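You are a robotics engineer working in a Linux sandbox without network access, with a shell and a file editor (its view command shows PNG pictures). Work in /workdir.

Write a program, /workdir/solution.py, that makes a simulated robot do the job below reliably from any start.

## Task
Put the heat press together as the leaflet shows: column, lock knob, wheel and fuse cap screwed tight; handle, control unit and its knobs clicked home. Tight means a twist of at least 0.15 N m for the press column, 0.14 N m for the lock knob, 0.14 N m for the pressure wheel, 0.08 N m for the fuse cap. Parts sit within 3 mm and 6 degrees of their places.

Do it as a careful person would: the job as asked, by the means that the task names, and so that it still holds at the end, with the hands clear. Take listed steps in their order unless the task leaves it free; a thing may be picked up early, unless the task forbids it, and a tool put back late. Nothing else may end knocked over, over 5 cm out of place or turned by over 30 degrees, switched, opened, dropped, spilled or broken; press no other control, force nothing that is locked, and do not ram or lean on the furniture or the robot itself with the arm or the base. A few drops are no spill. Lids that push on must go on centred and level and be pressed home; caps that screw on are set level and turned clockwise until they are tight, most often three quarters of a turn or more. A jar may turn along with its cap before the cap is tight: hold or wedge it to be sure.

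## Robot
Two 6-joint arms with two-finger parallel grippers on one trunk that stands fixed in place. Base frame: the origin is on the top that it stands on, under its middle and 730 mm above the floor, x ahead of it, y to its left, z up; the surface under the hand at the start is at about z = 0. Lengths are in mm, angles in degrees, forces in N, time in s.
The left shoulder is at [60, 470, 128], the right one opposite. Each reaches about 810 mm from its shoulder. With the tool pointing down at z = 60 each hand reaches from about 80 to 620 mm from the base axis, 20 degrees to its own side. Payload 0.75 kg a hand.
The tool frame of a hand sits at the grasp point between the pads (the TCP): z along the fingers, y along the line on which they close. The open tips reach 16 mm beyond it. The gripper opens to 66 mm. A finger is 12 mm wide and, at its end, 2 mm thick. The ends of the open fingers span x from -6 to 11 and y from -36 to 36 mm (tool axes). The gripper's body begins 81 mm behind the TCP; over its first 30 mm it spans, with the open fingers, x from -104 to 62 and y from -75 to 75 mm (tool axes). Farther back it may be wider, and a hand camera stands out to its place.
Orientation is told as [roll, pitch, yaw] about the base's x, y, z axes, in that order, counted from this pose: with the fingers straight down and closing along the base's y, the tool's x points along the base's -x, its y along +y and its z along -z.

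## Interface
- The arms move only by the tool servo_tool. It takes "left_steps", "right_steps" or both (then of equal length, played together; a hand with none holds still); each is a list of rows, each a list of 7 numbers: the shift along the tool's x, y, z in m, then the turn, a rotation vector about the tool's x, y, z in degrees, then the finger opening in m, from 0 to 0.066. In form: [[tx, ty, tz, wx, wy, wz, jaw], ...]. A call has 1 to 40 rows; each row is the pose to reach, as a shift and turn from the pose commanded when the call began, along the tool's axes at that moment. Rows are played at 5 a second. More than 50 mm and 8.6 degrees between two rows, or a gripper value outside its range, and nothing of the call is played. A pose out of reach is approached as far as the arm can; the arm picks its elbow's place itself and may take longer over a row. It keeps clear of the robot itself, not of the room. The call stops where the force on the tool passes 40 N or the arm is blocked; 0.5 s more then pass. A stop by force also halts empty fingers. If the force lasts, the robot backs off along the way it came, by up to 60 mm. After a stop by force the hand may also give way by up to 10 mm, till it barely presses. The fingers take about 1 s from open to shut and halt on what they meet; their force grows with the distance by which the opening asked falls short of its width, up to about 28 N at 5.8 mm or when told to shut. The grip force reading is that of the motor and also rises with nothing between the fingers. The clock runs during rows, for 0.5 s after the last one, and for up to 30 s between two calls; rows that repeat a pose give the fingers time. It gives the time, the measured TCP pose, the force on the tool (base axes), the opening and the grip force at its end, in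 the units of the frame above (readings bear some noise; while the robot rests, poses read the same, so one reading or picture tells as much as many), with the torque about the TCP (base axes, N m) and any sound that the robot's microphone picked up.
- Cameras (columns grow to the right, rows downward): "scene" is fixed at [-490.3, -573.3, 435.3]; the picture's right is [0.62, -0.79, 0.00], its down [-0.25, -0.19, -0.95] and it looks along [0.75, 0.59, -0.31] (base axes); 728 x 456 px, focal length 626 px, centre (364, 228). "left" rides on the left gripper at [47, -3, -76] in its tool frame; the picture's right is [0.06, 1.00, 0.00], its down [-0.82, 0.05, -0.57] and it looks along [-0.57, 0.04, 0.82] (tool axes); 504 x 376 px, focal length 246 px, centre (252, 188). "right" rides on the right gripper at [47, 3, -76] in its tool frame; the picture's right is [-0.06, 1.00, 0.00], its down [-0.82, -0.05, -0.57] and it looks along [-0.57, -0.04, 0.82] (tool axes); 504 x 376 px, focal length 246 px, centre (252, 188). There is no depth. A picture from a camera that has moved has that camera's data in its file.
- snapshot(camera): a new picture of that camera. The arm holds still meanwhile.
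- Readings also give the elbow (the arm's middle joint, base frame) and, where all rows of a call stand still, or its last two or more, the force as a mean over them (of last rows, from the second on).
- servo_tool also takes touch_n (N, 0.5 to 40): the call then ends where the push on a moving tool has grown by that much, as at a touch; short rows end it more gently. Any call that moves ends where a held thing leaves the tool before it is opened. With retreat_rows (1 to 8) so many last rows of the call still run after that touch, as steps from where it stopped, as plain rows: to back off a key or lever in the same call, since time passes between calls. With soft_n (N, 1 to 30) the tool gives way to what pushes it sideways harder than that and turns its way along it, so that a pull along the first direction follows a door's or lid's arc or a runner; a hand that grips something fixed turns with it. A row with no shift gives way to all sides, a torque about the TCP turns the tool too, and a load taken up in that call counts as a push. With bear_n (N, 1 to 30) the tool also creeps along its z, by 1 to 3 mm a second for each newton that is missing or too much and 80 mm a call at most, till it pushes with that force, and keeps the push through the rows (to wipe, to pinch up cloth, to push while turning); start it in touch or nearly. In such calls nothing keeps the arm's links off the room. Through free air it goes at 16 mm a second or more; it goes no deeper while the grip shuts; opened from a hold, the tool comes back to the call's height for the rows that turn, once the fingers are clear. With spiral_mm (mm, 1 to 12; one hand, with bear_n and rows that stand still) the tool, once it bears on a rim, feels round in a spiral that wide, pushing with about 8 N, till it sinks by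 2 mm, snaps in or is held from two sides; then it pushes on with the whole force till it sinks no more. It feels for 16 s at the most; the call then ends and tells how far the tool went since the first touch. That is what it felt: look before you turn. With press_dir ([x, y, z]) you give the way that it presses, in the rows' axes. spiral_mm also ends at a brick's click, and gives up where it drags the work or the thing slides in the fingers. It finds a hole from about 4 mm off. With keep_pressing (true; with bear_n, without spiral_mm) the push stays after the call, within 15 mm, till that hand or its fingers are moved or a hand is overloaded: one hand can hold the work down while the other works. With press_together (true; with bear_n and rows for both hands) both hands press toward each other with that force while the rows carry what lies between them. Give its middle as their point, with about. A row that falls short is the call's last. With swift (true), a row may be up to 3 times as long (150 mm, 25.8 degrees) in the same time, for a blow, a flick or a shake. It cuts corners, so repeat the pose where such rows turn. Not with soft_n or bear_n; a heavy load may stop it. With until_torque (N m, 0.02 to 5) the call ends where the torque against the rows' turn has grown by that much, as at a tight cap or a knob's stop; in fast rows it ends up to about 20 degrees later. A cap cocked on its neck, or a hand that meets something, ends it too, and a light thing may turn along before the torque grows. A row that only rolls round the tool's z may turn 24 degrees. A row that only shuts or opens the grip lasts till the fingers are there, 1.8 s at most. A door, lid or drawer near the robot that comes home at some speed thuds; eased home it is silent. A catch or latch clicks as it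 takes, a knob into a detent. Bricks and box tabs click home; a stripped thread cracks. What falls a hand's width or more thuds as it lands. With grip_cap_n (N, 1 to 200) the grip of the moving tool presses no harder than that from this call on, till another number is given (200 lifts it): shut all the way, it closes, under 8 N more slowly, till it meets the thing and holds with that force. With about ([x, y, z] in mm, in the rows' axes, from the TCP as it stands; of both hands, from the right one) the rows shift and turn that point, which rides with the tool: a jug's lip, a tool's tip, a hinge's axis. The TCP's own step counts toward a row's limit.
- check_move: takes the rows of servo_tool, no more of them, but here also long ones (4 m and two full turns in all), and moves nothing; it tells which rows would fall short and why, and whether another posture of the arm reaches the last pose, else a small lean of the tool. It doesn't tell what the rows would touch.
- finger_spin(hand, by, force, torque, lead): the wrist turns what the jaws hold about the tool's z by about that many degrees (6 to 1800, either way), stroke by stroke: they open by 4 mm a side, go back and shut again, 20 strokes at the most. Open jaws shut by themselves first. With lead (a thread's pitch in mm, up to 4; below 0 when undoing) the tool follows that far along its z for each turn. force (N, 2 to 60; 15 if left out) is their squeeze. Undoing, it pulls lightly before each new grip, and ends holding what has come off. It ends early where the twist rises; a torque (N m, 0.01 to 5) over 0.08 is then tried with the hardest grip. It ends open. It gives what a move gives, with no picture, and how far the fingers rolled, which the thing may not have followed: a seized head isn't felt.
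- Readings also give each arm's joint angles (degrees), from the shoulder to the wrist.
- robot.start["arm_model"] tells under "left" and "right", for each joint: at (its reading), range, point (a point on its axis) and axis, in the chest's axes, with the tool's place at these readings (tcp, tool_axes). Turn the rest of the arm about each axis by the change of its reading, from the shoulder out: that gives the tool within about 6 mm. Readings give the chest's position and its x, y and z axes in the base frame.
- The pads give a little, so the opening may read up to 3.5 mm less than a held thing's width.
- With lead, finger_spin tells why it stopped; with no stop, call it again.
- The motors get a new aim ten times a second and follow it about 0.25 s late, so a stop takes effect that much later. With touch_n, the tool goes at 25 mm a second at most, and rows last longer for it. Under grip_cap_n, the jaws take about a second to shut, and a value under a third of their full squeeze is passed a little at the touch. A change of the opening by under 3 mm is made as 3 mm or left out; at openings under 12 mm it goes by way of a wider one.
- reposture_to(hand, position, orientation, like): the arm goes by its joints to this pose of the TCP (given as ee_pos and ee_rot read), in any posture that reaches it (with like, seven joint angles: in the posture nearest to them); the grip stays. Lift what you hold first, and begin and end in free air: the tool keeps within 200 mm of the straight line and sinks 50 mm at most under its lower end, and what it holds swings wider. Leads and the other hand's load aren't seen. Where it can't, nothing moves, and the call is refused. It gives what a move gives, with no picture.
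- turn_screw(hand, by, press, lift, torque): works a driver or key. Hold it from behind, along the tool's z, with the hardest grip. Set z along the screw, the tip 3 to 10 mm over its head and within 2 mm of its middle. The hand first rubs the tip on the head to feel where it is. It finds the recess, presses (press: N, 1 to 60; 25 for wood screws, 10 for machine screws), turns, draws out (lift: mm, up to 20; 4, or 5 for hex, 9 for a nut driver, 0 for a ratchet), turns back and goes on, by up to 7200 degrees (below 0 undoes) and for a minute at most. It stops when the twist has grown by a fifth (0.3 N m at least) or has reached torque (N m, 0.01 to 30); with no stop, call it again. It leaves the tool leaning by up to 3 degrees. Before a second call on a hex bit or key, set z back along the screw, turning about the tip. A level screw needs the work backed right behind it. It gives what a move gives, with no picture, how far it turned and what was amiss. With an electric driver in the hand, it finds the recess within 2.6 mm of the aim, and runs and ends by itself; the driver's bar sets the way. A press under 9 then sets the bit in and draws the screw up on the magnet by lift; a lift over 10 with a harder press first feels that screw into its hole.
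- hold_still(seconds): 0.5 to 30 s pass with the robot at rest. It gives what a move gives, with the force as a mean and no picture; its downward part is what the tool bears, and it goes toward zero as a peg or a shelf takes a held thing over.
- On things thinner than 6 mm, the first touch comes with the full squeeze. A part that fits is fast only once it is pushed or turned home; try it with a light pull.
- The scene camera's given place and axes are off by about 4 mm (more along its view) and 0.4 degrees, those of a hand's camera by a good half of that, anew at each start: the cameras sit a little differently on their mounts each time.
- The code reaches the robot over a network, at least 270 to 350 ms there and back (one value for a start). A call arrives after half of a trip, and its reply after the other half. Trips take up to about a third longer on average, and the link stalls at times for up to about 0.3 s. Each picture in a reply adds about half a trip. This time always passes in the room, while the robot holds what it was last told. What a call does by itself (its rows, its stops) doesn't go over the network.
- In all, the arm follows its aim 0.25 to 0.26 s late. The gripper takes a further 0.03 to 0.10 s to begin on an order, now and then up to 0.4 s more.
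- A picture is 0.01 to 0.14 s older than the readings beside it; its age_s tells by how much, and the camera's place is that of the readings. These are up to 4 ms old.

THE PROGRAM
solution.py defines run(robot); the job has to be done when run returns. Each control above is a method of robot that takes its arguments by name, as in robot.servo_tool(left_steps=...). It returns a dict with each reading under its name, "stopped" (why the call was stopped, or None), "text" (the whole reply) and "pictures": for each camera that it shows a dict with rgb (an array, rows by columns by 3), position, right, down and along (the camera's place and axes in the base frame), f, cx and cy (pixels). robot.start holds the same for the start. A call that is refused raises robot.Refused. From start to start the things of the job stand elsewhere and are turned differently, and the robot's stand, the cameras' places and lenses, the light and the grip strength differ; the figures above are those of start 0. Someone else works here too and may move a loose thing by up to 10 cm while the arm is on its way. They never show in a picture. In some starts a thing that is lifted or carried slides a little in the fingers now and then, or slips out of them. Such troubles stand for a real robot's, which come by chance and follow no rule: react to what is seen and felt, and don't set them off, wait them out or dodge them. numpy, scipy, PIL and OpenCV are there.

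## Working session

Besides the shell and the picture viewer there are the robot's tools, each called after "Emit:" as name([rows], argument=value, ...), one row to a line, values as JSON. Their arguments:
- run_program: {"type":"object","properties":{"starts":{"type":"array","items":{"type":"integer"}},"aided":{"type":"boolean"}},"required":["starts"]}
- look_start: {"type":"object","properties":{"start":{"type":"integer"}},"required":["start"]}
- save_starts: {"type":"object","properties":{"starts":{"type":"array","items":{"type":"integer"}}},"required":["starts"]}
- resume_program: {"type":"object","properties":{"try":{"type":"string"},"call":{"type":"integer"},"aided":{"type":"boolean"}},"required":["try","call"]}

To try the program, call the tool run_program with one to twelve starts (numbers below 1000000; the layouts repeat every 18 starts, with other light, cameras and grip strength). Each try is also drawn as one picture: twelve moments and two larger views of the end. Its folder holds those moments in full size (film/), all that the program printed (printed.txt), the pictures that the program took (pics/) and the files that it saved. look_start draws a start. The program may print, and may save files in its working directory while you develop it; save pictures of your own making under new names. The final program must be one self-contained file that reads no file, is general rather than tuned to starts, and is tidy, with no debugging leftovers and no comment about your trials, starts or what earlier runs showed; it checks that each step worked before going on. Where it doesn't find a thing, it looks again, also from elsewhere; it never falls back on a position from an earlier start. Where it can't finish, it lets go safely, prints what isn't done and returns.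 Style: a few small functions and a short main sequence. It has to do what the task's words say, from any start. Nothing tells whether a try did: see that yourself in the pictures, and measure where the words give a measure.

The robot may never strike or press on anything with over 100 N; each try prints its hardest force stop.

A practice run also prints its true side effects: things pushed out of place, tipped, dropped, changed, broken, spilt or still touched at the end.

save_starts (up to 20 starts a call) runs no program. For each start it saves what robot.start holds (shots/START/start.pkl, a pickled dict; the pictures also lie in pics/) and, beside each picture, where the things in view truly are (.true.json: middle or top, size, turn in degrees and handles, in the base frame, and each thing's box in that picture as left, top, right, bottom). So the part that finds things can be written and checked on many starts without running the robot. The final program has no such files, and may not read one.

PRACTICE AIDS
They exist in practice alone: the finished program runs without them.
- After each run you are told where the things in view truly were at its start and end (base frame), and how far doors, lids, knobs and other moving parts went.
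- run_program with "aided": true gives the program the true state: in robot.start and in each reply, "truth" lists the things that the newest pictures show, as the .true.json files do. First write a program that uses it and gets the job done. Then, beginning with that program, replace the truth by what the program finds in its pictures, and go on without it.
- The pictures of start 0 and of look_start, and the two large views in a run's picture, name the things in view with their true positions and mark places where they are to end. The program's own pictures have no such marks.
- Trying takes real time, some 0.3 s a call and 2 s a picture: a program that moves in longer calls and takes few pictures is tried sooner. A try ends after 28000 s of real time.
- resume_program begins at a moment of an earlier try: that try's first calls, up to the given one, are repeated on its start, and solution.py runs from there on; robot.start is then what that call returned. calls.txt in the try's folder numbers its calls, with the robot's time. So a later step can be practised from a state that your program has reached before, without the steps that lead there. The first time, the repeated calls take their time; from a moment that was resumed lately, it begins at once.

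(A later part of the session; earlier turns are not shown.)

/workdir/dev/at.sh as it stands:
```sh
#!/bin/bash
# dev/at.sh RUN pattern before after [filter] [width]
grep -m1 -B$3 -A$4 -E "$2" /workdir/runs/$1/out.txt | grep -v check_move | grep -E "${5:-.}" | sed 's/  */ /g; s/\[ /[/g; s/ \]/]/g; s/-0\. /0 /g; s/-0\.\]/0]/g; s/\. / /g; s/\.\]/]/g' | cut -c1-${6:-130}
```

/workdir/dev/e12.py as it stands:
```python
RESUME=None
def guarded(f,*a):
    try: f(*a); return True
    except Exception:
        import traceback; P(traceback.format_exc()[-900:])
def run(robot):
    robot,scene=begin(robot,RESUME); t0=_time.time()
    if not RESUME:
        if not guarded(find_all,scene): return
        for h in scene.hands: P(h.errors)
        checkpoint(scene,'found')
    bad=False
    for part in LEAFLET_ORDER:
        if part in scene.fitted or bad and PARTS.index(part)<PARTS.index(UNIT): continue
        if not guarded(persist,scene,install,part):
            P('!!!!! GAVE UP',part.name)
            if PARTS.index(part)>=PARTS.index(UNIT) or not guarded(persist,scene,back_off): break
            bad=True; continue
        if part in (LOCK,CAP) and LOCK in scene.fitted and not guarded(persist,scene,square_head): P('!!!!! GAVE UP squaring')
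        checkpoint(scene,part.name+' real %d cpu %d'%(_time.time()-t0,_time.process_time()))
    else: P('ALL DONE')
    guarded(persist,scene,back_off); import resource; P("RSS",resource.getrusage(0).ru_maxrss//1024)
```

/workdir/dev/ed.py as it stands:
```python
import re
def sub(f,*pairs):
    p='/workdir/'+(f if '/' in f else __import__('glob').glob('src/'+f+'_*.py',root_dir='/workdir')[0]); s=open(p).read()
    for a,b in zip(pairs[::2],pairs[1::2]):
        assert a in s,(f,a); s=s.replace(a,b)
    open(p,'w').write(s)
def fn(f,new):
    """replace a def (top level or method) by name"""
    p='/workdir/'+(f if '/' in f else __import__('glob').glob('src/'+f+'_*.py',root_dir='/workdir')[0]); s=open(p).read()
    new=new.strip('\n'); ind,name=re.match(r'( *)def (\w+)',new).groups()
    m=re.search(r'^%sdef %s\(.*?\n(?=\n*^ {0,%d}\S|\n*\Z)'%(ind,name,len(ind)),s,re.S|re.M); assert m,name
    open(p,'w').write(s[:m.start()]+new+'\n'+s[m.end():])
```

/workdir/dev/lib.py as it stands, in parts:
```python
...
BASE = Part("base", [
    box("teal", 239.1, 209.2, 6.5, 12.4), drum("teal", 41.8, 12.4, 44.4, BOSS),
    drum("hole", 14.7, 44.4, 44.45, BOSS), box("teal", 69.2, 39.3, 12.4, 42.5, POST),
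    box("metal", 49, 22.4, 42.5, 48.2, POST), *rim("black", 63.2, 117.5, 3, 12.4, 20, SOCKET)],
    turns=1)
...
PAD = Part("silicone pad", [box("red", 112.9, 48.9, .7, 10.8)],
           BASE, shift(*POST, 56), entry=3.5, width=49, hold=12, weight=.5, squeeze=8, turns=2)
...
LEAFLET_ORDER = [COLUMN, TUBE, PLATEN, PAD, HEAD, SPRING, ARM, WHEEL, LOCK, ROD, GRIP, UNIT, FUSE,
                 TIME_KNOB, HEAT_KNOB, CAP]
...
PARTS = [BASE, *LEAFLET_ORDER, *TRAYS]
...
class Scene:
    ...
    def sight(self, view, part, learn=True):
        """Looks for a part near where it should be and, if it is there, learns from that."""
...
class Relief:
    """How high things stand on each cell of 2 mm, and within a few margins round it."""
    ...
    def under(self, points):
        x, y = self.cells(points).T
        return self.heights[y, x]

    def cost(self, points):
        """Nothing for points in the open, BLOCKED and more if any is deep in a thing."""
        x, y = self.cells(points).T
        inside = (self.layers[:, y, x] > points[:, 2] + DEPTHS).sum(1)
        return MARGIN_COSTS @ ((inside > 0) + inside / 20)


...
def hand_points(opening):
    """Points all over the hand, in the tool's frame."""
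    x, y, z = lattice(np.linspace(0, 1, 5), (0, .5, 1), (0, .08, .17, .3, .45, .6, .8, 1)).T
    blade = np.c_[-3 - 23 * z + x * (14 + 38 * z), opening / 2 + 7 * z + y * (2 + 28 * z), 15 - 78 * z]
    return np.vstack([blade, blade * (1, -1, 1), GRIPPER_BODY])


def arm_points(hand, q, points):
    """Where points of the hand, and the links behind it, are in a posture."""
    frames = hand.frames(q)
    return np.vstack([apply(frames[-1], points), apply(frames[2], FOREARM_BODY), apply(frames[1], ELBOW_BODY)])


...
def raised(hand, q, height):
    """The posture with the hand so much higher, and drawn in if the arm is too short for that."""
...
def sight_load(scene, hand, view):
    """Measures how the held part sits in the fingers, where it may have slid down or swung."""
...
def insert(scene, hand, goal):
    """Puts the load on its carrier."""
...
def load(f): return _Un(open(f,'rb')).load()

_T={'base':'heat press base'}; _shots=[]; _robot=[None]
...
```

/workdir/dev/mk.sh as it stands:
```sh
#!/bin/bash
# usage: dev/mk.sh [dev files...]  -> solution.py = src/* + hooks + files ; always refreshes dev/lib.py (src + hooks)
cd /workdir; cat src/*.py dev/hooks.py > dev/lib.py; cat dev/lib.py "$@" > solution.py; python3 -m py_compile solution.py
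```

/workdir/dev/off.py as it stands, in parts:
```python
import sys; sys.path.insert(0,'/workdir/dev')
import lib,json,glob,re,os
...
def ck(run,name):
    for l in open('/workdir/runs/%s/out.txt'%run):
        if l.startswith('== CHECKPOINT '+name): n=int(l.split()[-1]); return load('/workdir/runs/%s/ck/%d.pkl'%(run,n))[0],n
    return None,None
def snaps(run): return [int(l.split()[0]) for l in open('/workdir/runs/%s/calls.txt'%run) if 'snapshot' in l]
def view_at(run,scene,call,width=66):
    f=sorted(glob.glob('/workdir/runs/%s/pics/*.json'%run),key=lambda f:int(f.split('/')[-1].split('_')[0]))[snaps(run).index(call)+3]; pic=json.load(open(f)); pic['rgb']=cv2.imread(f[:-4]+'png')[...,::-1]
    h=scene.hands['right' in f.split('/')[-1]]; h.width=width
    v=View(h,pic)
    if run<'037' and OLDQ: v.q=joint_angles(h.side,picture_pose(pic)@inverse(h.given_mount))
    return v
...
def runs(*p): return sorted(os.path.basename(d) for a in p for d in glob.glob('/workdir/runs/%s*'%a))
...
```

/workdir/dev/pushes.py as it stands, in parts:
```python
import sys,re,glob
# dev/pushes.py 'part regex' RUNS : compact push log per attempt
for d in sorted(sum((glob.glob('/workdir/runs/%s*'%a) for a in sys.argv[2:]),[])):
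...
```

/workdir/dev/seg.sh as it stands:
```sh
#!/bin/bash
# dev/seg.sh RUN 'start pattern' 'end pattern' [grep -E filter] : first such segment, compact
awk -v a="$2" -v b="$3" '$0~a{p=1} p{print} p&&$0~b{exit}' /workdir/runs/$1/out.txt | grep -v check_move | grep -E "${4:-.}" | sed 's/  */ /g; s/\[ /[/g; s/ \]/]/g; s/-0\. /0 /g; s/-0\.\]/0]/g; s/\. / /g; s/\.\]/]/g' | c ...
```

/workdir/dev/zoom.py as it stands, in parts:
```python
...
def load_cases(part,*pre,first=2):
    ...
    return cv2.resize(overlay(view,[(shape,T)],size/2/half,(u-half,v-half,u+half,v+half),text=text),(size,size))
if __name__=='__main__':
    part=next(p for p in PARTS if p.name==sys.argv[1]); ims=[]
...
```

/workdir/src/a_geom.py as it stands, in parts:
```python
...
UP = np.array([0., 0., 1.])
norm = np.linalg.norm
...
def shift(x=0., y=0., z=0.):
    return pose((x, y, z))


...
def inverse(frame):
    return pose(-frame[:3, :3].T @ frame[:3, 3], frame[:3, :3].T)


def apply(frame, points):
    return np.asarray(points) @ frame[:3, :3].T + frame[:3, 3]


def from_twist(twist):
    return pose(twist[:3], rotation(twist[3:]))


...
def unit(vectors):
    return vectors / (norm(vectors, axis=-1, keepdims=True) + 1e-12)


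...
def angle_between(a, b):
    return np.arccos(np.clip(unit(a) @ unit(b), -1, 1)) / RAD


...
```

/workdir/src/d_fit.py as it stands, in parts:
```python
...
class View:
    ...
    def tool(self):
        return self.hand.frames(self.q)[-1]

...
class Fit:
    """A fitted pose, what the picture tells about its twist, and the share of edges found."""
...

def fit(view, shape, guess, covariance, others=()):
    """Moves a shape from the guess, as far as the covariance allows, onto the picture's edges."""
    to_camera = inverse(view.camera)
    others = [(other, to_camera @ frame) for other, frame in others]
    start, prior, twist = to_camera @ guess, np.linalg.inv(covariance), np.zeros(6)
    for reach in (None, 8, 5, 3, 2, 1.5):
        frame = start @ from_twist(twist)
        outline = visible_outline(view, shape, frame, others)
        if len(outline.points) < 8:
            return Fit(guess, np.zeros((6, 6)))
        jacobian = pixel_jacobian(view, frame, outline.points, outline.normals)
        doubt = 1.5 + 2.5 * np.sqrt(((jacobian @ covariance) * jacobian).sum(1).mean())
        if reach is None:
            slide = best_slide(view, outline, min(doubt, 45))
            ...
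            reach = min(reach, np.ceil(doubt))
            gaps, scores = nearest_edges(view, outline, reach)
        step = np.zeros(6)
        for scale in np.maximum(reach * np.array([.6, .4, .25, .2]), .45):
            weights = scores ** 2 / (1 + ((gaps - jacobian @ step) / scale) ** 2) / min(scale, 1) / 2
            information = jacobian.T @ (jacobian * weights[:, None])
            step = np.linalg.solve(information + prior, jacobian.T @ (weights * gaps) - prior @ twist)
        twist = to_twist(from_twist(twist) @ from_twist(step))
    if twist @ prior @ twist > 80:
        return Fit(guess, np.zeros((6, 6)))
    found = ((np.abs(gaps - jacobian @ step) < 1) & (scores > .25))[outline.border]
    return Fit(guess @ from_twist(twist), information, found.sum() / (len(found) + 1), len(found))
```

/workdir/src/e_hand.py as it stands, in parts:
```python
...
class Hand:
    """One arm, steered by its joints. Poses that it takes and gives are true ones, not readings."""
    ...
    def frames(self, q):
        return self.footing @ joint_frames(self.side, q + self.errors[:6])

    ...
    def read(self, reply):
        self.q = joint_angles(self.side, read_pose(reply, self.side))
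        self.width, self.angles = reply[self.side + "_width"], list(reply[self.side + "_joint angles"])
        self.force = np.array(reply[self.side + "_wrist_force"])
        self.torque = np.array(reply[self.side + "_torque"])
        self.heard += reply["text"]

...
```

```bash
cd /workdir && dev/at.sh 036_start37 'heard: pop' 8 22 '####|push|press|home|stopp|heard|seated' 120 | paste - - | cut -c1-200; echo; dev/at.sh 036_start41 'heard: pop' 8 22 '####|push|press|home|stopp|heard|seated' 120| paste - - | cut -c1-200; for s in 39 40 41 42; do echo == $s; dev/seg.sh 036_start$s '##### fuse cap' 'CHECKPOINT' 'twist|heard|stroke|press |home|seated' 200 | grep -v "see press"; done
```

```text
 [1092 servo_tool t=2317.8] heard: pop, snap	 push [0 0 -4] [-0.1 -1.3 6.2] [0.35 -0.64 4.41]
 push [0.07 0.32 -7] [6 20.4 11.7] [0.28 -0.65 4.41]	 push [0.14 0.6 -10] [10.2 28.3 16.1] [-0.01 -1.16 4.9]
 push [0.31 1.19 -13] [5.7 12.4 12.7] [-0.64 -2.03 4.61]	 push [0.67 2.3 -16] [6.9 19.9 17.3] [-0.7 -2.75 3.71]
 push [1.1 3.68 -16] [4.7 8 14.8] [-0.84 -2.84 3.5]	 push [1.5 4 -19] [7.1 20.9 19.3] [-0.96 -3.04 2.68]
 push [1.88 4 -19] [0.9 6.2 18.6] [-1 -3.3 2.2]	 push [2.25 4 -22] [2.7 15.5 22.2] [-2.16 -4.41 -0.3]
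 seated? True [0.55 -0.28 0.01 -1.82 -1.04 -0.02] time knob [265.0, 176.0, 69.0] yaw 72.0 tilt 0 z [61.0, 77.0] TRUE mis	 press left lean 0
 push [0 0 -4] [-1.5 -0.8 7.3] [-1.6 1.15 5.55]	 push [0.42 -0.48 -4] [-2.7 2.6 12.3] [-1.29 0.83 5.55]
 push [0.67 -0.78 -7] [-2.4 0.4 19.7] [-0.66 0.38 5.34]	

 push [-0.06 0.08 -10] [2.8 8.2 13.4] [0.78 -0.38 4.65]	 push [-0.08 0.14 -13] [3.3 8.9 12.6] [0.72 -0.47 4.61]
 push [-0.08 0.24 -16] [5.7 16.5 16.6] [0.32 -1.83 2.73]	 push [0.1 0.92 -16] [4.5 13.3 16.7] [0.22 -2.15 2.34]
 push [0.3 1.64 -19] [2.7 4.7 16.3] [-0.09 -2.67 0.84]	 push [0.55 2.5 -19] [3.8 8.8 23.8] [-0.07 -2.67 0.75]
 [1207 servo_tool t=2527.8] heard: snap	 push [0.76 3.23 -22] [5.4 14.4 27.7] [0.03 -2.55 0.55]
 [1208 servo_tool t=2529.5] heard: pop	 seated? True [-0.25 -0.07 1.26 -0.1 -0.32 0] heat knob [235.0, 104.0, 69.0] yaw -64.0 tilt 0 z [61.0, 77.0] TRUE miss [
 press left lean 0	 push [0 0 -4] [-0.4 0.2 4.3] [0.16 0.72 7.64]
 push [0.06 -0.2 -4] [-1.1 1.4 7.5] [0.23 0.97 6.14]	 push [0.12 -0.43 -4] [-0.9 0 15.9] [0.52 0.5 6.04]
 [1224 servo_tool t=2564.3] heard: snap	 push [0.09 -0.46 -7] [2.9 -3.8 19] [0.55 0.75 4.94]
 home True 1.1019652443146697	
== 39
 seated? True [0.32 0.12 1.8 0.06 -0.46 0] None 
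 strokes left 0.0 329
 [569 servo_tool t=1048.6] heard: pop
 573 twist 0.01/0.4 0.03/0.5 0.05/0.3 0.05/0.6 0.01/0.2 0.06/0.5 0.05/0.5 0.08/0.4 w 19.4
 [574 servo_tool t=1060.1] heard: snap
 592 twist 0.03/0.3 0.07/0.1 0.04/0.2 0.02/0.5 0.02/0.1 0.03/0.2 0.04/0.0 0.01/0.3 w 19.6
 610 twist 0.02/0.4 0.12/0.6 0.18/0.7 0.16/0.6 0.25/1.1 0.25/1.1 w 19.4
 seated? True [-0.01 0.22 -0.6 -0.01 -0.02 0] None 
== 40
 seated? True [0.07 0.05 1.68 -0.03 -0.18 0] fuse cap [293.0, 54.0, 69.0] yaw -36.0 tilt 0 z [62.0, 76.0] TRUE miss [0.7 -0.3 2]
 strokes left 10.0 322
 [1296 servo_tool t=2758.3] heard: pop
 1299 twist 0.08/0.3 0.07/0.3 -0.02/0.5 -0.00/0.1 -0.00/0.2 0.04/0.3 0.05/0.0 0.03/0.2 w 20.0
 1311 twist 0.05/0.3 -0.01/0.0 -0.04/0.2 -0.02/0.0 0.03/0.1 0.04/0.3 0.06/0.3 0.04/0.1 w 20.0
 1320 twist 0.04/0.1 0.09/0.5 0.32/1.4 0.31/1.5 0.24/1.4 0.24/1.4 w 20.0
 press left lean 0
 [1334 servo_tool t=2849.8] heard: snap
 home True -0.5741831873516503
 seated? True [-0.02 -0.02 -1.12 -0.02 -0.01 0] fuse cap [293.0, 54.0, 66.0] yaw -36.0 tilt 0 z [59.0, 73.0] TRUE miss [0.7 -0.3 -1]
== 41
 seated? True [0.03 -0.06 1.6 -0.01 0.2 0] fuse cap [273.0, -405.0, 7.0] yaw 101.0 tilt 0 z [0.0, 14.0] TRUE miss [61.4 -439 -60]
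 strokes left 10.0 329
 [1276 servo_tool t=2682.9] heard: pop
 1279 twist 0.07/0.2 0.06/0.4 -0.02/0.3 0.02/0.2 0.03/0.3 0.08/0.0 0.07/0.2 0.07/0.4 w 19.7
 [1280 servo_tool t=2691.8] heard: snap
 1293 twist 0.06/0.3 0.03/0.6 0.00/0.5 0.04/0.7 0.03/0.3 0.04/0.1 0.06/0.2 0.05/0.5 w 19.4
 1304 twist 0.07/0.4 0.14/0.8 0.33/1.3 0.28/1.5 0.29/1.3 0.29/1.3 w 19.7
 seated? True [-0.01 -0.17 -1.13 0.02 0.01 0] fuse cap [211.0, 35.0, 66.0] yaw 68.0 tilt 0 z [59.0, 73.0] TRUE miss [-0.6 1 -1]
== 42
 seated? True [0.1 0.05 1.48 -0.14 -0.18 0] fuse cap [349.0, 31.0, 69.0] yaw -134.0 tilt 0 z [62.0, 76.0] TRUE miss [-0.9 -1 2]
 strokes left 0.0 294
 [1306 servo_tool t=2745.9] heard: pop
 1308 twist 0.05/0.2 -0.00/0.4 0.03/0.4 0.01/0.0 0.04/0.1 0.05/0.6 0.07/0.4 w 19.2
 1324 twist 0.01/0.3 0.08/0.3 0.04/0.2 0.03/0.2 0.06/0.3 0.04/0.5 0.07/0.3 w 19.7
 1338 twist 0.01/0.3 0.08/0.6 0.05/0.4 0.39/1.7 0.32/1.3 0.18/0.7 0.18/0.7 w 19.7
 press left lean 0
 [1353 servo_tool t=2855.4] heard: snap
 home True -0.33461619706598356
 seated? True [-0.02 0.22 -0.39 -0.03 -0.04 0] fuse cap [349.0, 31.0, 66.0] yaw -150.0 tilt 0 z [59.0, 73.0] TRUE miss [-0.9 -1 -1]
```

```bash
cd /workdir && cat > /tmp/w.py <<'E'
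import sys; sys.path.insert(0,'/workdir/dev')
from off import *
run='036_start41'; S=snaps(run)
for t in (815,857,890):
    sc=load('runs/%s/ck/%d.pkl'%(run,t-1))[0]; h=sc.hands[1]
    nx=load('runs/%s/ck/%d.pkl'%(run,S[S.index(t)+1]-1))[0].hands[1].shunned[-2:]
    print(t,*nx); relief=Relief(sc); pts=hand_points(24)
    for q in nx:
        print('  ',[ (hh,round(relief.cost(arm_points(h,raised(h,q,hh),pts)))) for hh in (0,30,70,120,190,280)], raised(h,q,120))
    a,b=(raised(h,q,120) for q in nx)
    for q in np.linspace(a,b,6):
        p=arm_points(h,q,pts); bad=relief.under(p)>p[:,2]; print('     ',q,h.frames(q)[-1][:3,3],bad.sum(),p[bad][:1],np.flatnonzero(bad)[:1],len(pts))
E
python3 /tmp/w.py
```

```text
Traceback (most recent call last):
  File "/tmp/w.py", line 5, in <module>
    sc=load('runs/%s/ck/%d.pkl'%(run,t-1))[0]; h=sc.hands[1]
       ~~~~^^^^^^^^^^^^^^^^^^^^^^^^^^^^^^^
  File "/workdir/dev/lib.py", line 1758, in load
    def load(f): return _Un(open(f,'rb')).load()
                            ~~~~^^^^^^^^
FileNotFoundError: [Errno 2] No such file or directory: 'runs/036_start41/ck/814.pkl'
```

```bash
cd /workdir && sed -i 's/^for t in (815,857,890):/for t in [max(s for s in S if s<=k) for k in (815,857)]:/' /tmp/w.py; python3 /tmp/w.py
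```

```text
792 [ 47.71   7.01 121.93   1.45  89.79  -3.98] [ 58.39 -17.17 144.53  -7.92  67.39  19.97]
   [(0, 0), (30, 0), (70, 0), (120, 0), (190, 0), (280, 0)] [ 47.71  -3.66 109.38   1.57 113.01  -3.36]
   [(0, 1246), (30, 1246), (70, 1246), (120, 1305), (190, 1305), (280, 1246)] [ 58.39 -28.13 127.83  -7.34  94.83  16.29]
      [ 47.71  -3.66 109.38   1.57 113.01  -3.36] [ 194.82 -315.47  196.58] 0 [] [] 930
      [ 49.85  -8.56 113.07  -0.21 109.37   0.57] [ 186.69 -322.71  194.89] 0 [] [] 930
      [ 51.99 -13.45 116.76  -1.99 105.73   4.5 ] [ 179.86 -329.98  192.37] 0 [] [] 930
      [ 54.12 -18.34 120.45  -3.77 102.1    8.43] [ 174.28 -337.07  189.07] 1 [[   0.62 -627.46  420.12]] [1050] 930
      [ 56.26 -23.24 124.14  -5.56  98.46  12.36] [ 169.9  -343.77  185.08] 1 [[  -6.59 -649.89  404.81]] [1050] 930
      [ 58.39 -28.13 127.83  -7.34  94.83  16.29] [ 166.6  -349.89  180.47] 2 [[ -11.48 -671.85  387.49]] [1050] 930
822 [ 47.66 -13.74 134.85   1.85  77.71 146.4 ] [ 59.07 -16.98 144.67  -8.48  67.24  21.14]
   [(0, 0), (30, 2), (70, 1246), (120, 1246), (190, 1246), (280, 2)] [ 47.66 -21.59 117.39   1.86 103.01 147.21]
   [(0, 1246), (30, 1246), (70, 1246), (120, 1305), (190, 1305), (280, 1246)] [ 59.07 -28.09 128.03  -7.84  94.71  17.19]
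      [ 47.66 -21.59 117.39   1.86 103.01 147.21] [ 177.16 -334.26  210.9 ] 1 [[ -28.08 -631.98  410.22]] [1050] 930
      [ 49.94 -22.89 119.52  -0.08 101.35 121.21] [ 174.05 -337.41  204.41] 1 [[ -25.43 -640.25  405.99]] [1050] 930
      [ 52.22 -24.19 121.65  -2.02  99.69  95.2 ] [ 171.44 -340.61  198.05] 1 [[ -22.2  -648.49  401.61]] [1050] 930
      [ 54.51 -25.49 123.78  -3.96  98.03  69.2 ] [ 169.32 -343.81  191.8 ] 1 [[ -18.38 -656.66  397.1 ]] [1050] 930
      [ 56.79 -26.79 125.91  -5.9   96.37  43.19] [ 167.66 -346.95  185.68] 1 [[ -13.98 -664.71  392.45]] [1050] 930
      [ 59.07 -28.09 128.03  -7.84  94.71  17.19] [ 166.46 -349.97  179.67] 2 [[  -9.   -672.62  387.66]] [1050] 930
```

```bash
cd /workdir
python3 dev/zoom.py "press column" 150 036
```

```text
(no output)
```

View /workdir/view/m.png

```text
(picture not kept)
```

```bash
cd /workdir && python3 - <<'E'
import sys; sys.path.insert(0,'dev')
from ed import *
sub('d','''def fit(view, shape, guess, covariance, others=()):
    """Moves a shape from the guess, as far as the covariance allows, onto the picture's edges."""''','''def snap_to_edges(view, shape, guess, covariance, others, reaches):
    """Moves a shape from the guess, as far as the covariance allows, onto edges ever nearer."""''',
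'for reach in (None, 8, 5, 3, 2, 1.5):','for reach in reaches:',
'''    if twist @ prior @ twist > 80:
        return Fit(guess, np.zeros((6, 6)))
''','',
'''    return Fit(guess @ from_twist(twist), information, found.sum() / (len(found) + 1), len(found))
''','''    surprise = max(twist @ prior @ twist - 6, 0) / 150
    return Fit(guess @ from_twist(twist), information, found.sum() / (len(found) + 1) - surprise, len(found))


def fit(view, shape, guess, covariance, others=()):
    """Fits a shape by a wide search and, unless that is convincing, also by a narrow one."""
    wide = snap_to_edges(view, shape, guess, covariance, others, (None, 8, 5, 3, 2, 1.5))
    if wide.quality > .85 or not wide.count:
        return wide
    narrow = snap_to_edges(view, shape, guess, covariance, others, (3, 2, 2, 1.5))
    return max(wide, narrow, key=lambda each: each.quality)
''')
E
dev/mk.sh dev/e12.py
cat > dev/bench_see.py <<'E'
# dev/bench_see.py 'part regex' RUNS.. : replays single sightings (not locate) and reports quality / error by part
import sys; sys.path.insert(0,'/workdir/dev')
from off import *
import collections
def terr(tr,part,T):
    t=tr.get(lib._T.get(part.name,part.name)); return None if not t else apply(T,(0,0,t['size'][2]/2))-t['centre']
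def see_cases(pat,*pre):
    for run in runs(*pre):
        L=open('runs/%s/out.txt'%run).read(); loc={int(c) for c in re.findall(r'^ (\d+) locate',L,re.M)}; by=collections.defaultdict(list); n=collections.Counter()
        for c,name,q in re.findall(r'^ (\d+) see (.*) q(\S+) n',L,re.M):
            if int(c) not in loc and int(c)>50: by[int(c)].append((name,float(q)))
        for c,names in by.items():
            if any(re.search(pat,a) and n[a]<14 for a,_ in names):
                n.update(a for a,_ in names)
                sc=load('runs/%s/ck/%d.pkl'%(run,c-1))[0]; S=snaps(run); nx=S[S.index(c)+1:][:1]
                if not nx: continue
                tr=load('runs/%s/ck/%d.pkl'%(run,nx[0]-1))[1]; w={h.side:h.width for h in sc.hands}; v=view_at(run,sc,c); v=view_at(run,sc,c,w[v.hand.side])
                yield run,c,sc,v,tr,names
def bench(pat,*pre,verbose=True):
    R=collections.defaultdict(list)
    for run,c,sc,v,tr,names in see_cases(pat,*pre):
        for name,q in names:
            part=next(p for p in PARTS if p.name==name)
            if part not in sc.poses: continue
            e0=terr(tr,part,sc.poses[part]); b0=terr(tr,BASE,sc.poses[BASE]); r=sc.sight(v,part); e=terr(tr,part,sc.poses[part]); b=terr(tr,BASE,sc.poses[BASE])
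            if e is None or not r.count or not re.search(pat,name) or norm(e0-b0)>12: continue
            R[name].append((q,r.quality,norm(e0-b0),norm(e-b),*(e-b)))
            if verbose and norm(e-b)>max(norm(e0-b0)+1,2.5): print('  worse',run,c,name,'q %.2f'%r.quality,e0-b0,e-b)
    for k,a in R.items():
        a=np.array(a); print('%-15s'%k,len(a),'old',np.percentile(a[:,0],[10,50]),'new',np.percentile(a[:,1],[10,50]),'err',np.percentile(a[:,2],[50,90]),'>',np.percentile(a[:,3],[50,90]),'z %.1f'%np.median(a[:,6]),flush=True)
if __name__=='__main__': bench(*sys.argv[1:])
E
time python3 dev/bench_see.py . 036
```

```text
  worse 036_start41 91 press column q 0.70 [-0.31 -1.18  7.8 ] [-0.7  -0.45  8.89]
  worse 036_start41 392 coil spring q 0.93 [-0.25 -1.08  0.83] [ 0.3  -0.72  2.61]
  worse 036_start44 79 press column q 0.52 [-0.04 -1.27  1.13] [-0.35 -0.56  3.95]
  worse 036_start44 621 lock knob q 0.68 [ 0.58 -0.94  6.02] [ 0.17 -0.52  7.4 ]
  worse 036_start47 739 silicone pad q 0.86 [-0.4  -0.84 -0.64] [-0.14 -0.81  2.4 ]
press column    60 old [0.43 0.71] new [0.45 0.71] err [1.26 7.99] > [1.25 8.5 ] z 0.6
base            423 old [0.78 0.93] new [0.78 0.93] err [0. 0.] > [0. 0.] z 0.0
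spacer tube     21 old [0.61 0.77] new [0.61 0.77] err [0.99 2.27] > [0.83 1.68] z -0.0
lower platen    31 old [0.52 0.9 ] new [0.79 0.9 ] err [1.39 2.18] > [1.17 2.19] z 0.9
silicone pad    21 old [0.86 0.97] new [0.86 0.97] err [1.42 2.  ] > [1.2  1.92] z 0.9
heater head     79 old [0.59 0.83] new [0.61 0.84] err [1.33 2.41] > [1.18 2.3 ] z 0.7
coil spring     21 old [0.72 0.83] new [0.72 0.84] err [1.45 2.75] > [1.72 2.74] z 1.5
press arm       164 old [0.72 0.86] new [0.73 0.87] err [1.61 2.11] > [1.58 2.05] z 1.4
pressure wheel  88 old [0.88 0.95] new [0.88 0.95] err [1.18 6.18] > [0.91 5.42] z 0.2
lock knob       39 old [0.58 0.85] new [0.58 0.85] err [1.83 7.22] > [1.32 7.08] z -0.2
handle rod      34 old [0.37 0.77] new [0.4  0.77] err [1.19 2.4 ] > [1.14 1.94] z 0.1
handle grip     19 old [0.83 0.91] new [0.83 0.91] err [1.61 3.33] > [1.26 2.06] z 0.7
control unit    136 old [0.86 0.94] new [0.86 0.94] err [0.85 1.38] > [0.83 1.26] z 0.1
fuse            8 old [0.66 0.82] new [0.65 0.82] err [1.76 3.01] > [1.73 2.98] z 0.9
time knob       30 old [0.81 0.93] new [0.8  0.92] err [1.11 4.44] > [1.02 1.89] z 0.4
heat knob       27 old [0.86 0.95] new [0.86 0.95] err [1.26 3.38] > [0.94 1.76] z 0.5
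fuse cap        20 old [0.8  0.91] new [0.79 0.91] err [1.34 2.08] > [1.25 2.03] z 0.8
real	1m42.486s
user	1m37.775s
sys	0m1.903s
```

```bash
cd /workdir && sed -i "s|tr=load('runs/%s/ck/%d.pkl'%(run,nx\[0\]-1))\[1\]|tr=load('runs/%s/ck/%d.pkl'%(run,c-1))[1]|" dev/bench_see.py; cat > dev/bench_load.py <<'E'
# in-hand replay: for each pick, first two load views; error at the second
import sys; sys.path.insert(0,'/workdir/dev')
from zoom import *
from bench_see import terr
def picks(part,*pre):
    out=[]
    for run,c,sc,v,tr,k in load_cases(part,*pre):
        if k==1: first=(sc,v,v.hand.grasp.copy())
        elif (e:=terr(tr,part,v.tool@first[2])) is not None and norm(e-terr(tr,BASE,sc.poses[BASE]))<15: out.append((run,c,*first,sc,v,tr))
    return out
def bench(part,cases,tag='',show=False,offset=0):
    R=[]; log=[]; lib.P=lambda *a:log.append(a); Q=[]; lib.seen=lambda sc,v,p,g,r,w=0:Q.append(r.quality)
    for run,c,s1,v1,g,s2,v2,tr in cases:
        log.clear(); b=terr(tr,BASE,s2.poses[BASE]); e0=terr(tr,part,v2.tool@g)-b
        v1.hand.grasp=g; sight_load(s1,v1.hand,v1); v2.hand.grasp=inverse(v2.tool)@shift(z=offset)@v2.tool@v1.hand.grasp; sight_load(s2,v2.hand,v2)
        T=v2.tool@v2.hand.grasp; e=terr(tr,part,T)-b; x=unit(v2.tool[:2,0])
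        R.append((*Q[-2:],e0[:2]@x,e0[2],e[:2]@x,e[:2]@(x[1],-x[0]),e[2],abs(angle_between(T[:3,2],UP)-tr[part.name]['tilt']),len(log)))
        if show: print('   ',run,c,'lean %.0f'%angle_between(g[:3,2],-UP),np.array(R[-1]))
    a=np.array(R); f=lambda k:'%5.1f/%.1f/%.1f'%(np.median(a[:,k]),*np.percentile(np.abs(a[:,k]),[70,100]))
    print('%-14s'%(tag or part.name),len(a),'q',np.percentile(a[:,:2],[15,50]),'prior x',f(2),'z',f(3),'| x',f(4),'y',f(5),'z',f(6),'tilt',f(7),'slid',int(a[:,8].sum()),flush=True)
Hand.grips=lambda s,p:True
if __name__=='__main__':
    for part in LEAFLET_ORDER:
        if part is not PAD and re.search(sys.argv[1],part.name):
            cs=picks(part,*sys.argv[2:]); bench(part,cs); bench(part,cs,'  slid 4',offset=4)
E
time python3 dev/bench_load.py . 034 036
```

```text
press column   16 q [0.42 0.58] prior x   0.5/0.9/1.3 z  -0.7/1.5/2.2 | x   0.5/0.8/1.3 y  -0.1/0.7/1.1 z  -0.6/1.3/31.0 tilt   0.4/0.5/0.9 slid 1
  slid 4       16 q [0.52 0.65] prior x   0.5/0.9/1.3 z  -0.7/1.5/2.2 | x   0.5/0.9/1.5 y  -0.1/0.8/1.2 z   1.0/2.0/27.0 tilt   0.5/0.6/1.9 slid 13
spacer tube    15 q [0.78 0.91] prior x  -0.0/0.7/0.9 z   0.3/0.6/2.1 | x   0.3/0.6/1.2 y   0.3/0.5/1.8 z   0.4/0.8/6.0 tilt   0.6/0.8/1.3 slid 4
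  slid 4       15 q [0.79 0.92] prior x  -0.0/0.7/0.9 z   0.3/0.6/2.1 | x   0.3/0.5/3.4 y   0.3/0.5/1.7 z   0.7/1.2/3.4 tilt   0.5/0.7/3.9 slid 15
lower platen   21 q [0.68 0.85] prior x   0.8/1.4/4.1 z   1.0/1.3/3.1 | x   0.3/1.2/3.8 y  -0.4/1.0/2.4 z   1.1/1.2/2.2 tilt   0.7/0.9/1.9 slid 1
  slid 4       21 q [0.72 0.86] prior x   0.8/1.4/4.1 z   1.0/1.3/3.1 | x   0.8/1.2/3.7 y  -0.4/1.0/2.5 z   1.0/1.6/5.6 tilt   0.6/0.7/1.5 slid 21
heater head    11 q [0.78 0.85] prior x   0.6/0.9/1.3 z   0.9/1.2/1.6 | x   0.6/0.8/1.1 y  -0.3/0.6/0.9 z   1.1/1.2/1.6 tilt   0.6/0.7/1.3 slid 0
  slid 4       11 q [0.78 0.85] prior x   0.6/0.9/1.3 z   0.9/1.2/1.6 | x   0.6/0.8/1.1 y  -0.3/0.6/0.9 z   0.9/1.1/1.6 tilt   0.6/0.7/1.3 slid 11
coil spring    10 q [0.53 0.7 ] prior x   0.4/0.6/2.2 z   0.7/1.1/4.1 | x   0.3/0.5/2.2 y   0.1/0.6/1.2 z   0.8/1.2/4.1 tilt   0.8/0.9/1.8 slid 0
  slid 4       10 q [0.67 0.79] prior x   0.4/0.6/2.2 z   0.7/1.1/4.1 | x   0.3/0.7/2.5 y   0.1/0.8/1.1 z   1.9/2.5/5.3 tilt   0.6/1.0/1.6 slid 9
press arm      10 q [0.87 0.93] prior x   0.3/1.3/2.1 z   1.2/1.5/1.9 | x   0.7/1.0/1.7 y  -0.4/0.7/1.4 z   1.1/1.2/1.6 tilt   0.3/0.4/0.8 slid 0
  slid 4       10 q [0.89 0.93] prior x   0.3/1.3/2.1 z   1.2/1.5/1.9 | x   0.7/1.1/1.6 y  -0.3/0.7/1.3 z   0.9/1.2/1.6 tilt   0.3/0.4/0.5 slid 10
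pressure wheel 10 q [0.08 0.82] prior x   0.7/1.3/2.2 z   0.5/2.2/6.3 | x   0.6/1.4/1.8 y  -0.7/1.5/1.8 z   0.5/1.9/6.3 tilt   1.5/2.5/4.3 slid 1
  slid 4       10 q [0.57 0.83] prior x   0.7/1.3/2.2 z   0.5/2.2/6.3 | x   0.7/1.0/1.7 y  -0.7/1.3/1.8 z   0.7/1.5/2.3 tilt   1.5/2.6/4.0 slid 9
lock knob      13 q [0.12 0.35] prior x   1.3/1.7/2.8 z  -0.0/3.6/5.1 | x   1.3/1.7/2.8 y   0.3/1.0/1.8 z  -0.0/2.9/5.1 tilt   0.7/15.0/83.5 slid 1
  slid 4       13 q [0.16 0.44] prior x   1.3/1.7/2.8 z  -0.0/3.6/5.1 | x   1.1/1.8/2.7 y   0.3/1.0/1.8 z   1.2/1.6/9.1 tilt   1.6/14.9/83.5 slid 7
handle rod     9 q [0.78 0.86] prior x  -0.7/1.3/2.2 z   0.8/0.9/1.4 | x  -1.2/1.3/3.5 y   1.0/1.3/2.0 z   0.7/0.9/1.5 tilt   0.6/1.3/4.8 slid 1
  slid 4       9 q [0.73 0.83] prior x  -0.7/1.3/2.2 z   0.8/0.9/1.4 | x  -0.5/0.9/1.5 y   1.1/1.3/2.0 z   4.7/4.8/5.4 tilt   1.8/1.9/2.3 slid 0
handle grip    10 q [0.56 0.73] prior x  -0.3/0.9/1.9 z   0.7/1.0/2.4 | x  -0.3/1.8/2.0 y   0.3/0.6/0.9 z   1.1/1.1/2.4 tilt   1.7/2.1/173.3 slid 0
  slid 4       10 q [0.56 0.78] prior x  -0.3/0.9/1.9 z   0.7/1.0/2.4 | x  -0.4/1.5/2.0 y   0.3/0.5/0.9 z   1.2/1.5/2.3 tilt   1.1/1.9/173.6 slid 10
control unit   25 q [0.74 0.88] prior x   0.9/1.2/4.1 z   0.2/0.7/6.3 | x   0.8/1.3/3.6 y  -0.1/1.0/2.1 z   0.2/0.7/1.5 tilt   0.3/0.5/22.5 slid 3
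  slid 4       25 q [0.74 0.88] prior x   0.9/1.2/4.1 z   0.2/0.7/6.3 | x   0.8/1.3/3.8 y  -0.1/1.0/2.0 z   0.3/0.7/3.9 tilt   0.4/0.5/22.5 slid 24
fuse           16 q [0.46 0.67] prior x   0.3/1.1/1.6 z   0.5/0.8/1.7 | x   0.4/0.9/1.5 y   0.3/1.1/1.8 z   0.5/0.7/1.8 tilt   0.3/0.5/1.7 slid 0
  slid 4       16 q [0.29 0.62] prior x   0.3/1.1/1.6 z   0.5/0.8/1.7 | x   0.3/1.0/1.6 y   0.4/1.1/1.9 z   4.1/4.5/5.7 tilt   0.3/0.6/1.1 slid 4
time knob      16 q [0.55 0.86] prior x  -0.3/1.1/2.2 z   0.5/0.9/1.6 | x  -0.1/0.9/1.9 y   0.4/0.8/1.3 z   0.3/0.9/4.2 tilt   0.8/1.4/176.9 slid 1
  slid 4       16 q [0.55 0.87] prior x  -0.3/1.1/2.2 z   0.5/0.9/1.6 | x  -0.2/1.0/1.7 y   0.3/0.8/1.1 z   0.6/1.2/5.0 tilt   0.6/1.0/176.9 slid 14
heat knob      16 q [0.23 0.87] prior x  -0.1/1.1/2.7 z   0.3/1.3/9.7 | x  -0.0/1.1/2.7 y  -0.1/0.5/1.6 z   0.2/1.4/9.7 tilt   0.7/1.7/177.7 slid 0
  slid 4       16 q [0.29 0.88] prior x  -0.1/1.1/2.7 z   0.3/1.3/9.7 | x  -0.0/1.1/2.7 y  -0.1/0.6/1.6 z   0.0/1.6/13.7 tilt   0.8/1.7/177.4 slid 12
fuse cap       5 q [0.53 0.9 ] prior x  -0.3/1.3/1.6 z   0.5/0.8/2.4 | x  -0.4/1.0/1.5 y   0.2/0.6/0.8 z   0.2/0.5/0.9 tilt   0.5/0.9/1.2 slid 1
  slid 4       5 q [0.69 0.9 ] prior x  -0.3/1.3/1.6 z   0.5/0.8/2.4 | x  -0.5/1.0/1.4 y   0.1/0.7/0.8 z  -0.1/0.4/0.9 tilt   1.0/1.2/1.4 slid 5
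real	4m3.544s
user	4m4.705s
sys	0m1.725s
```

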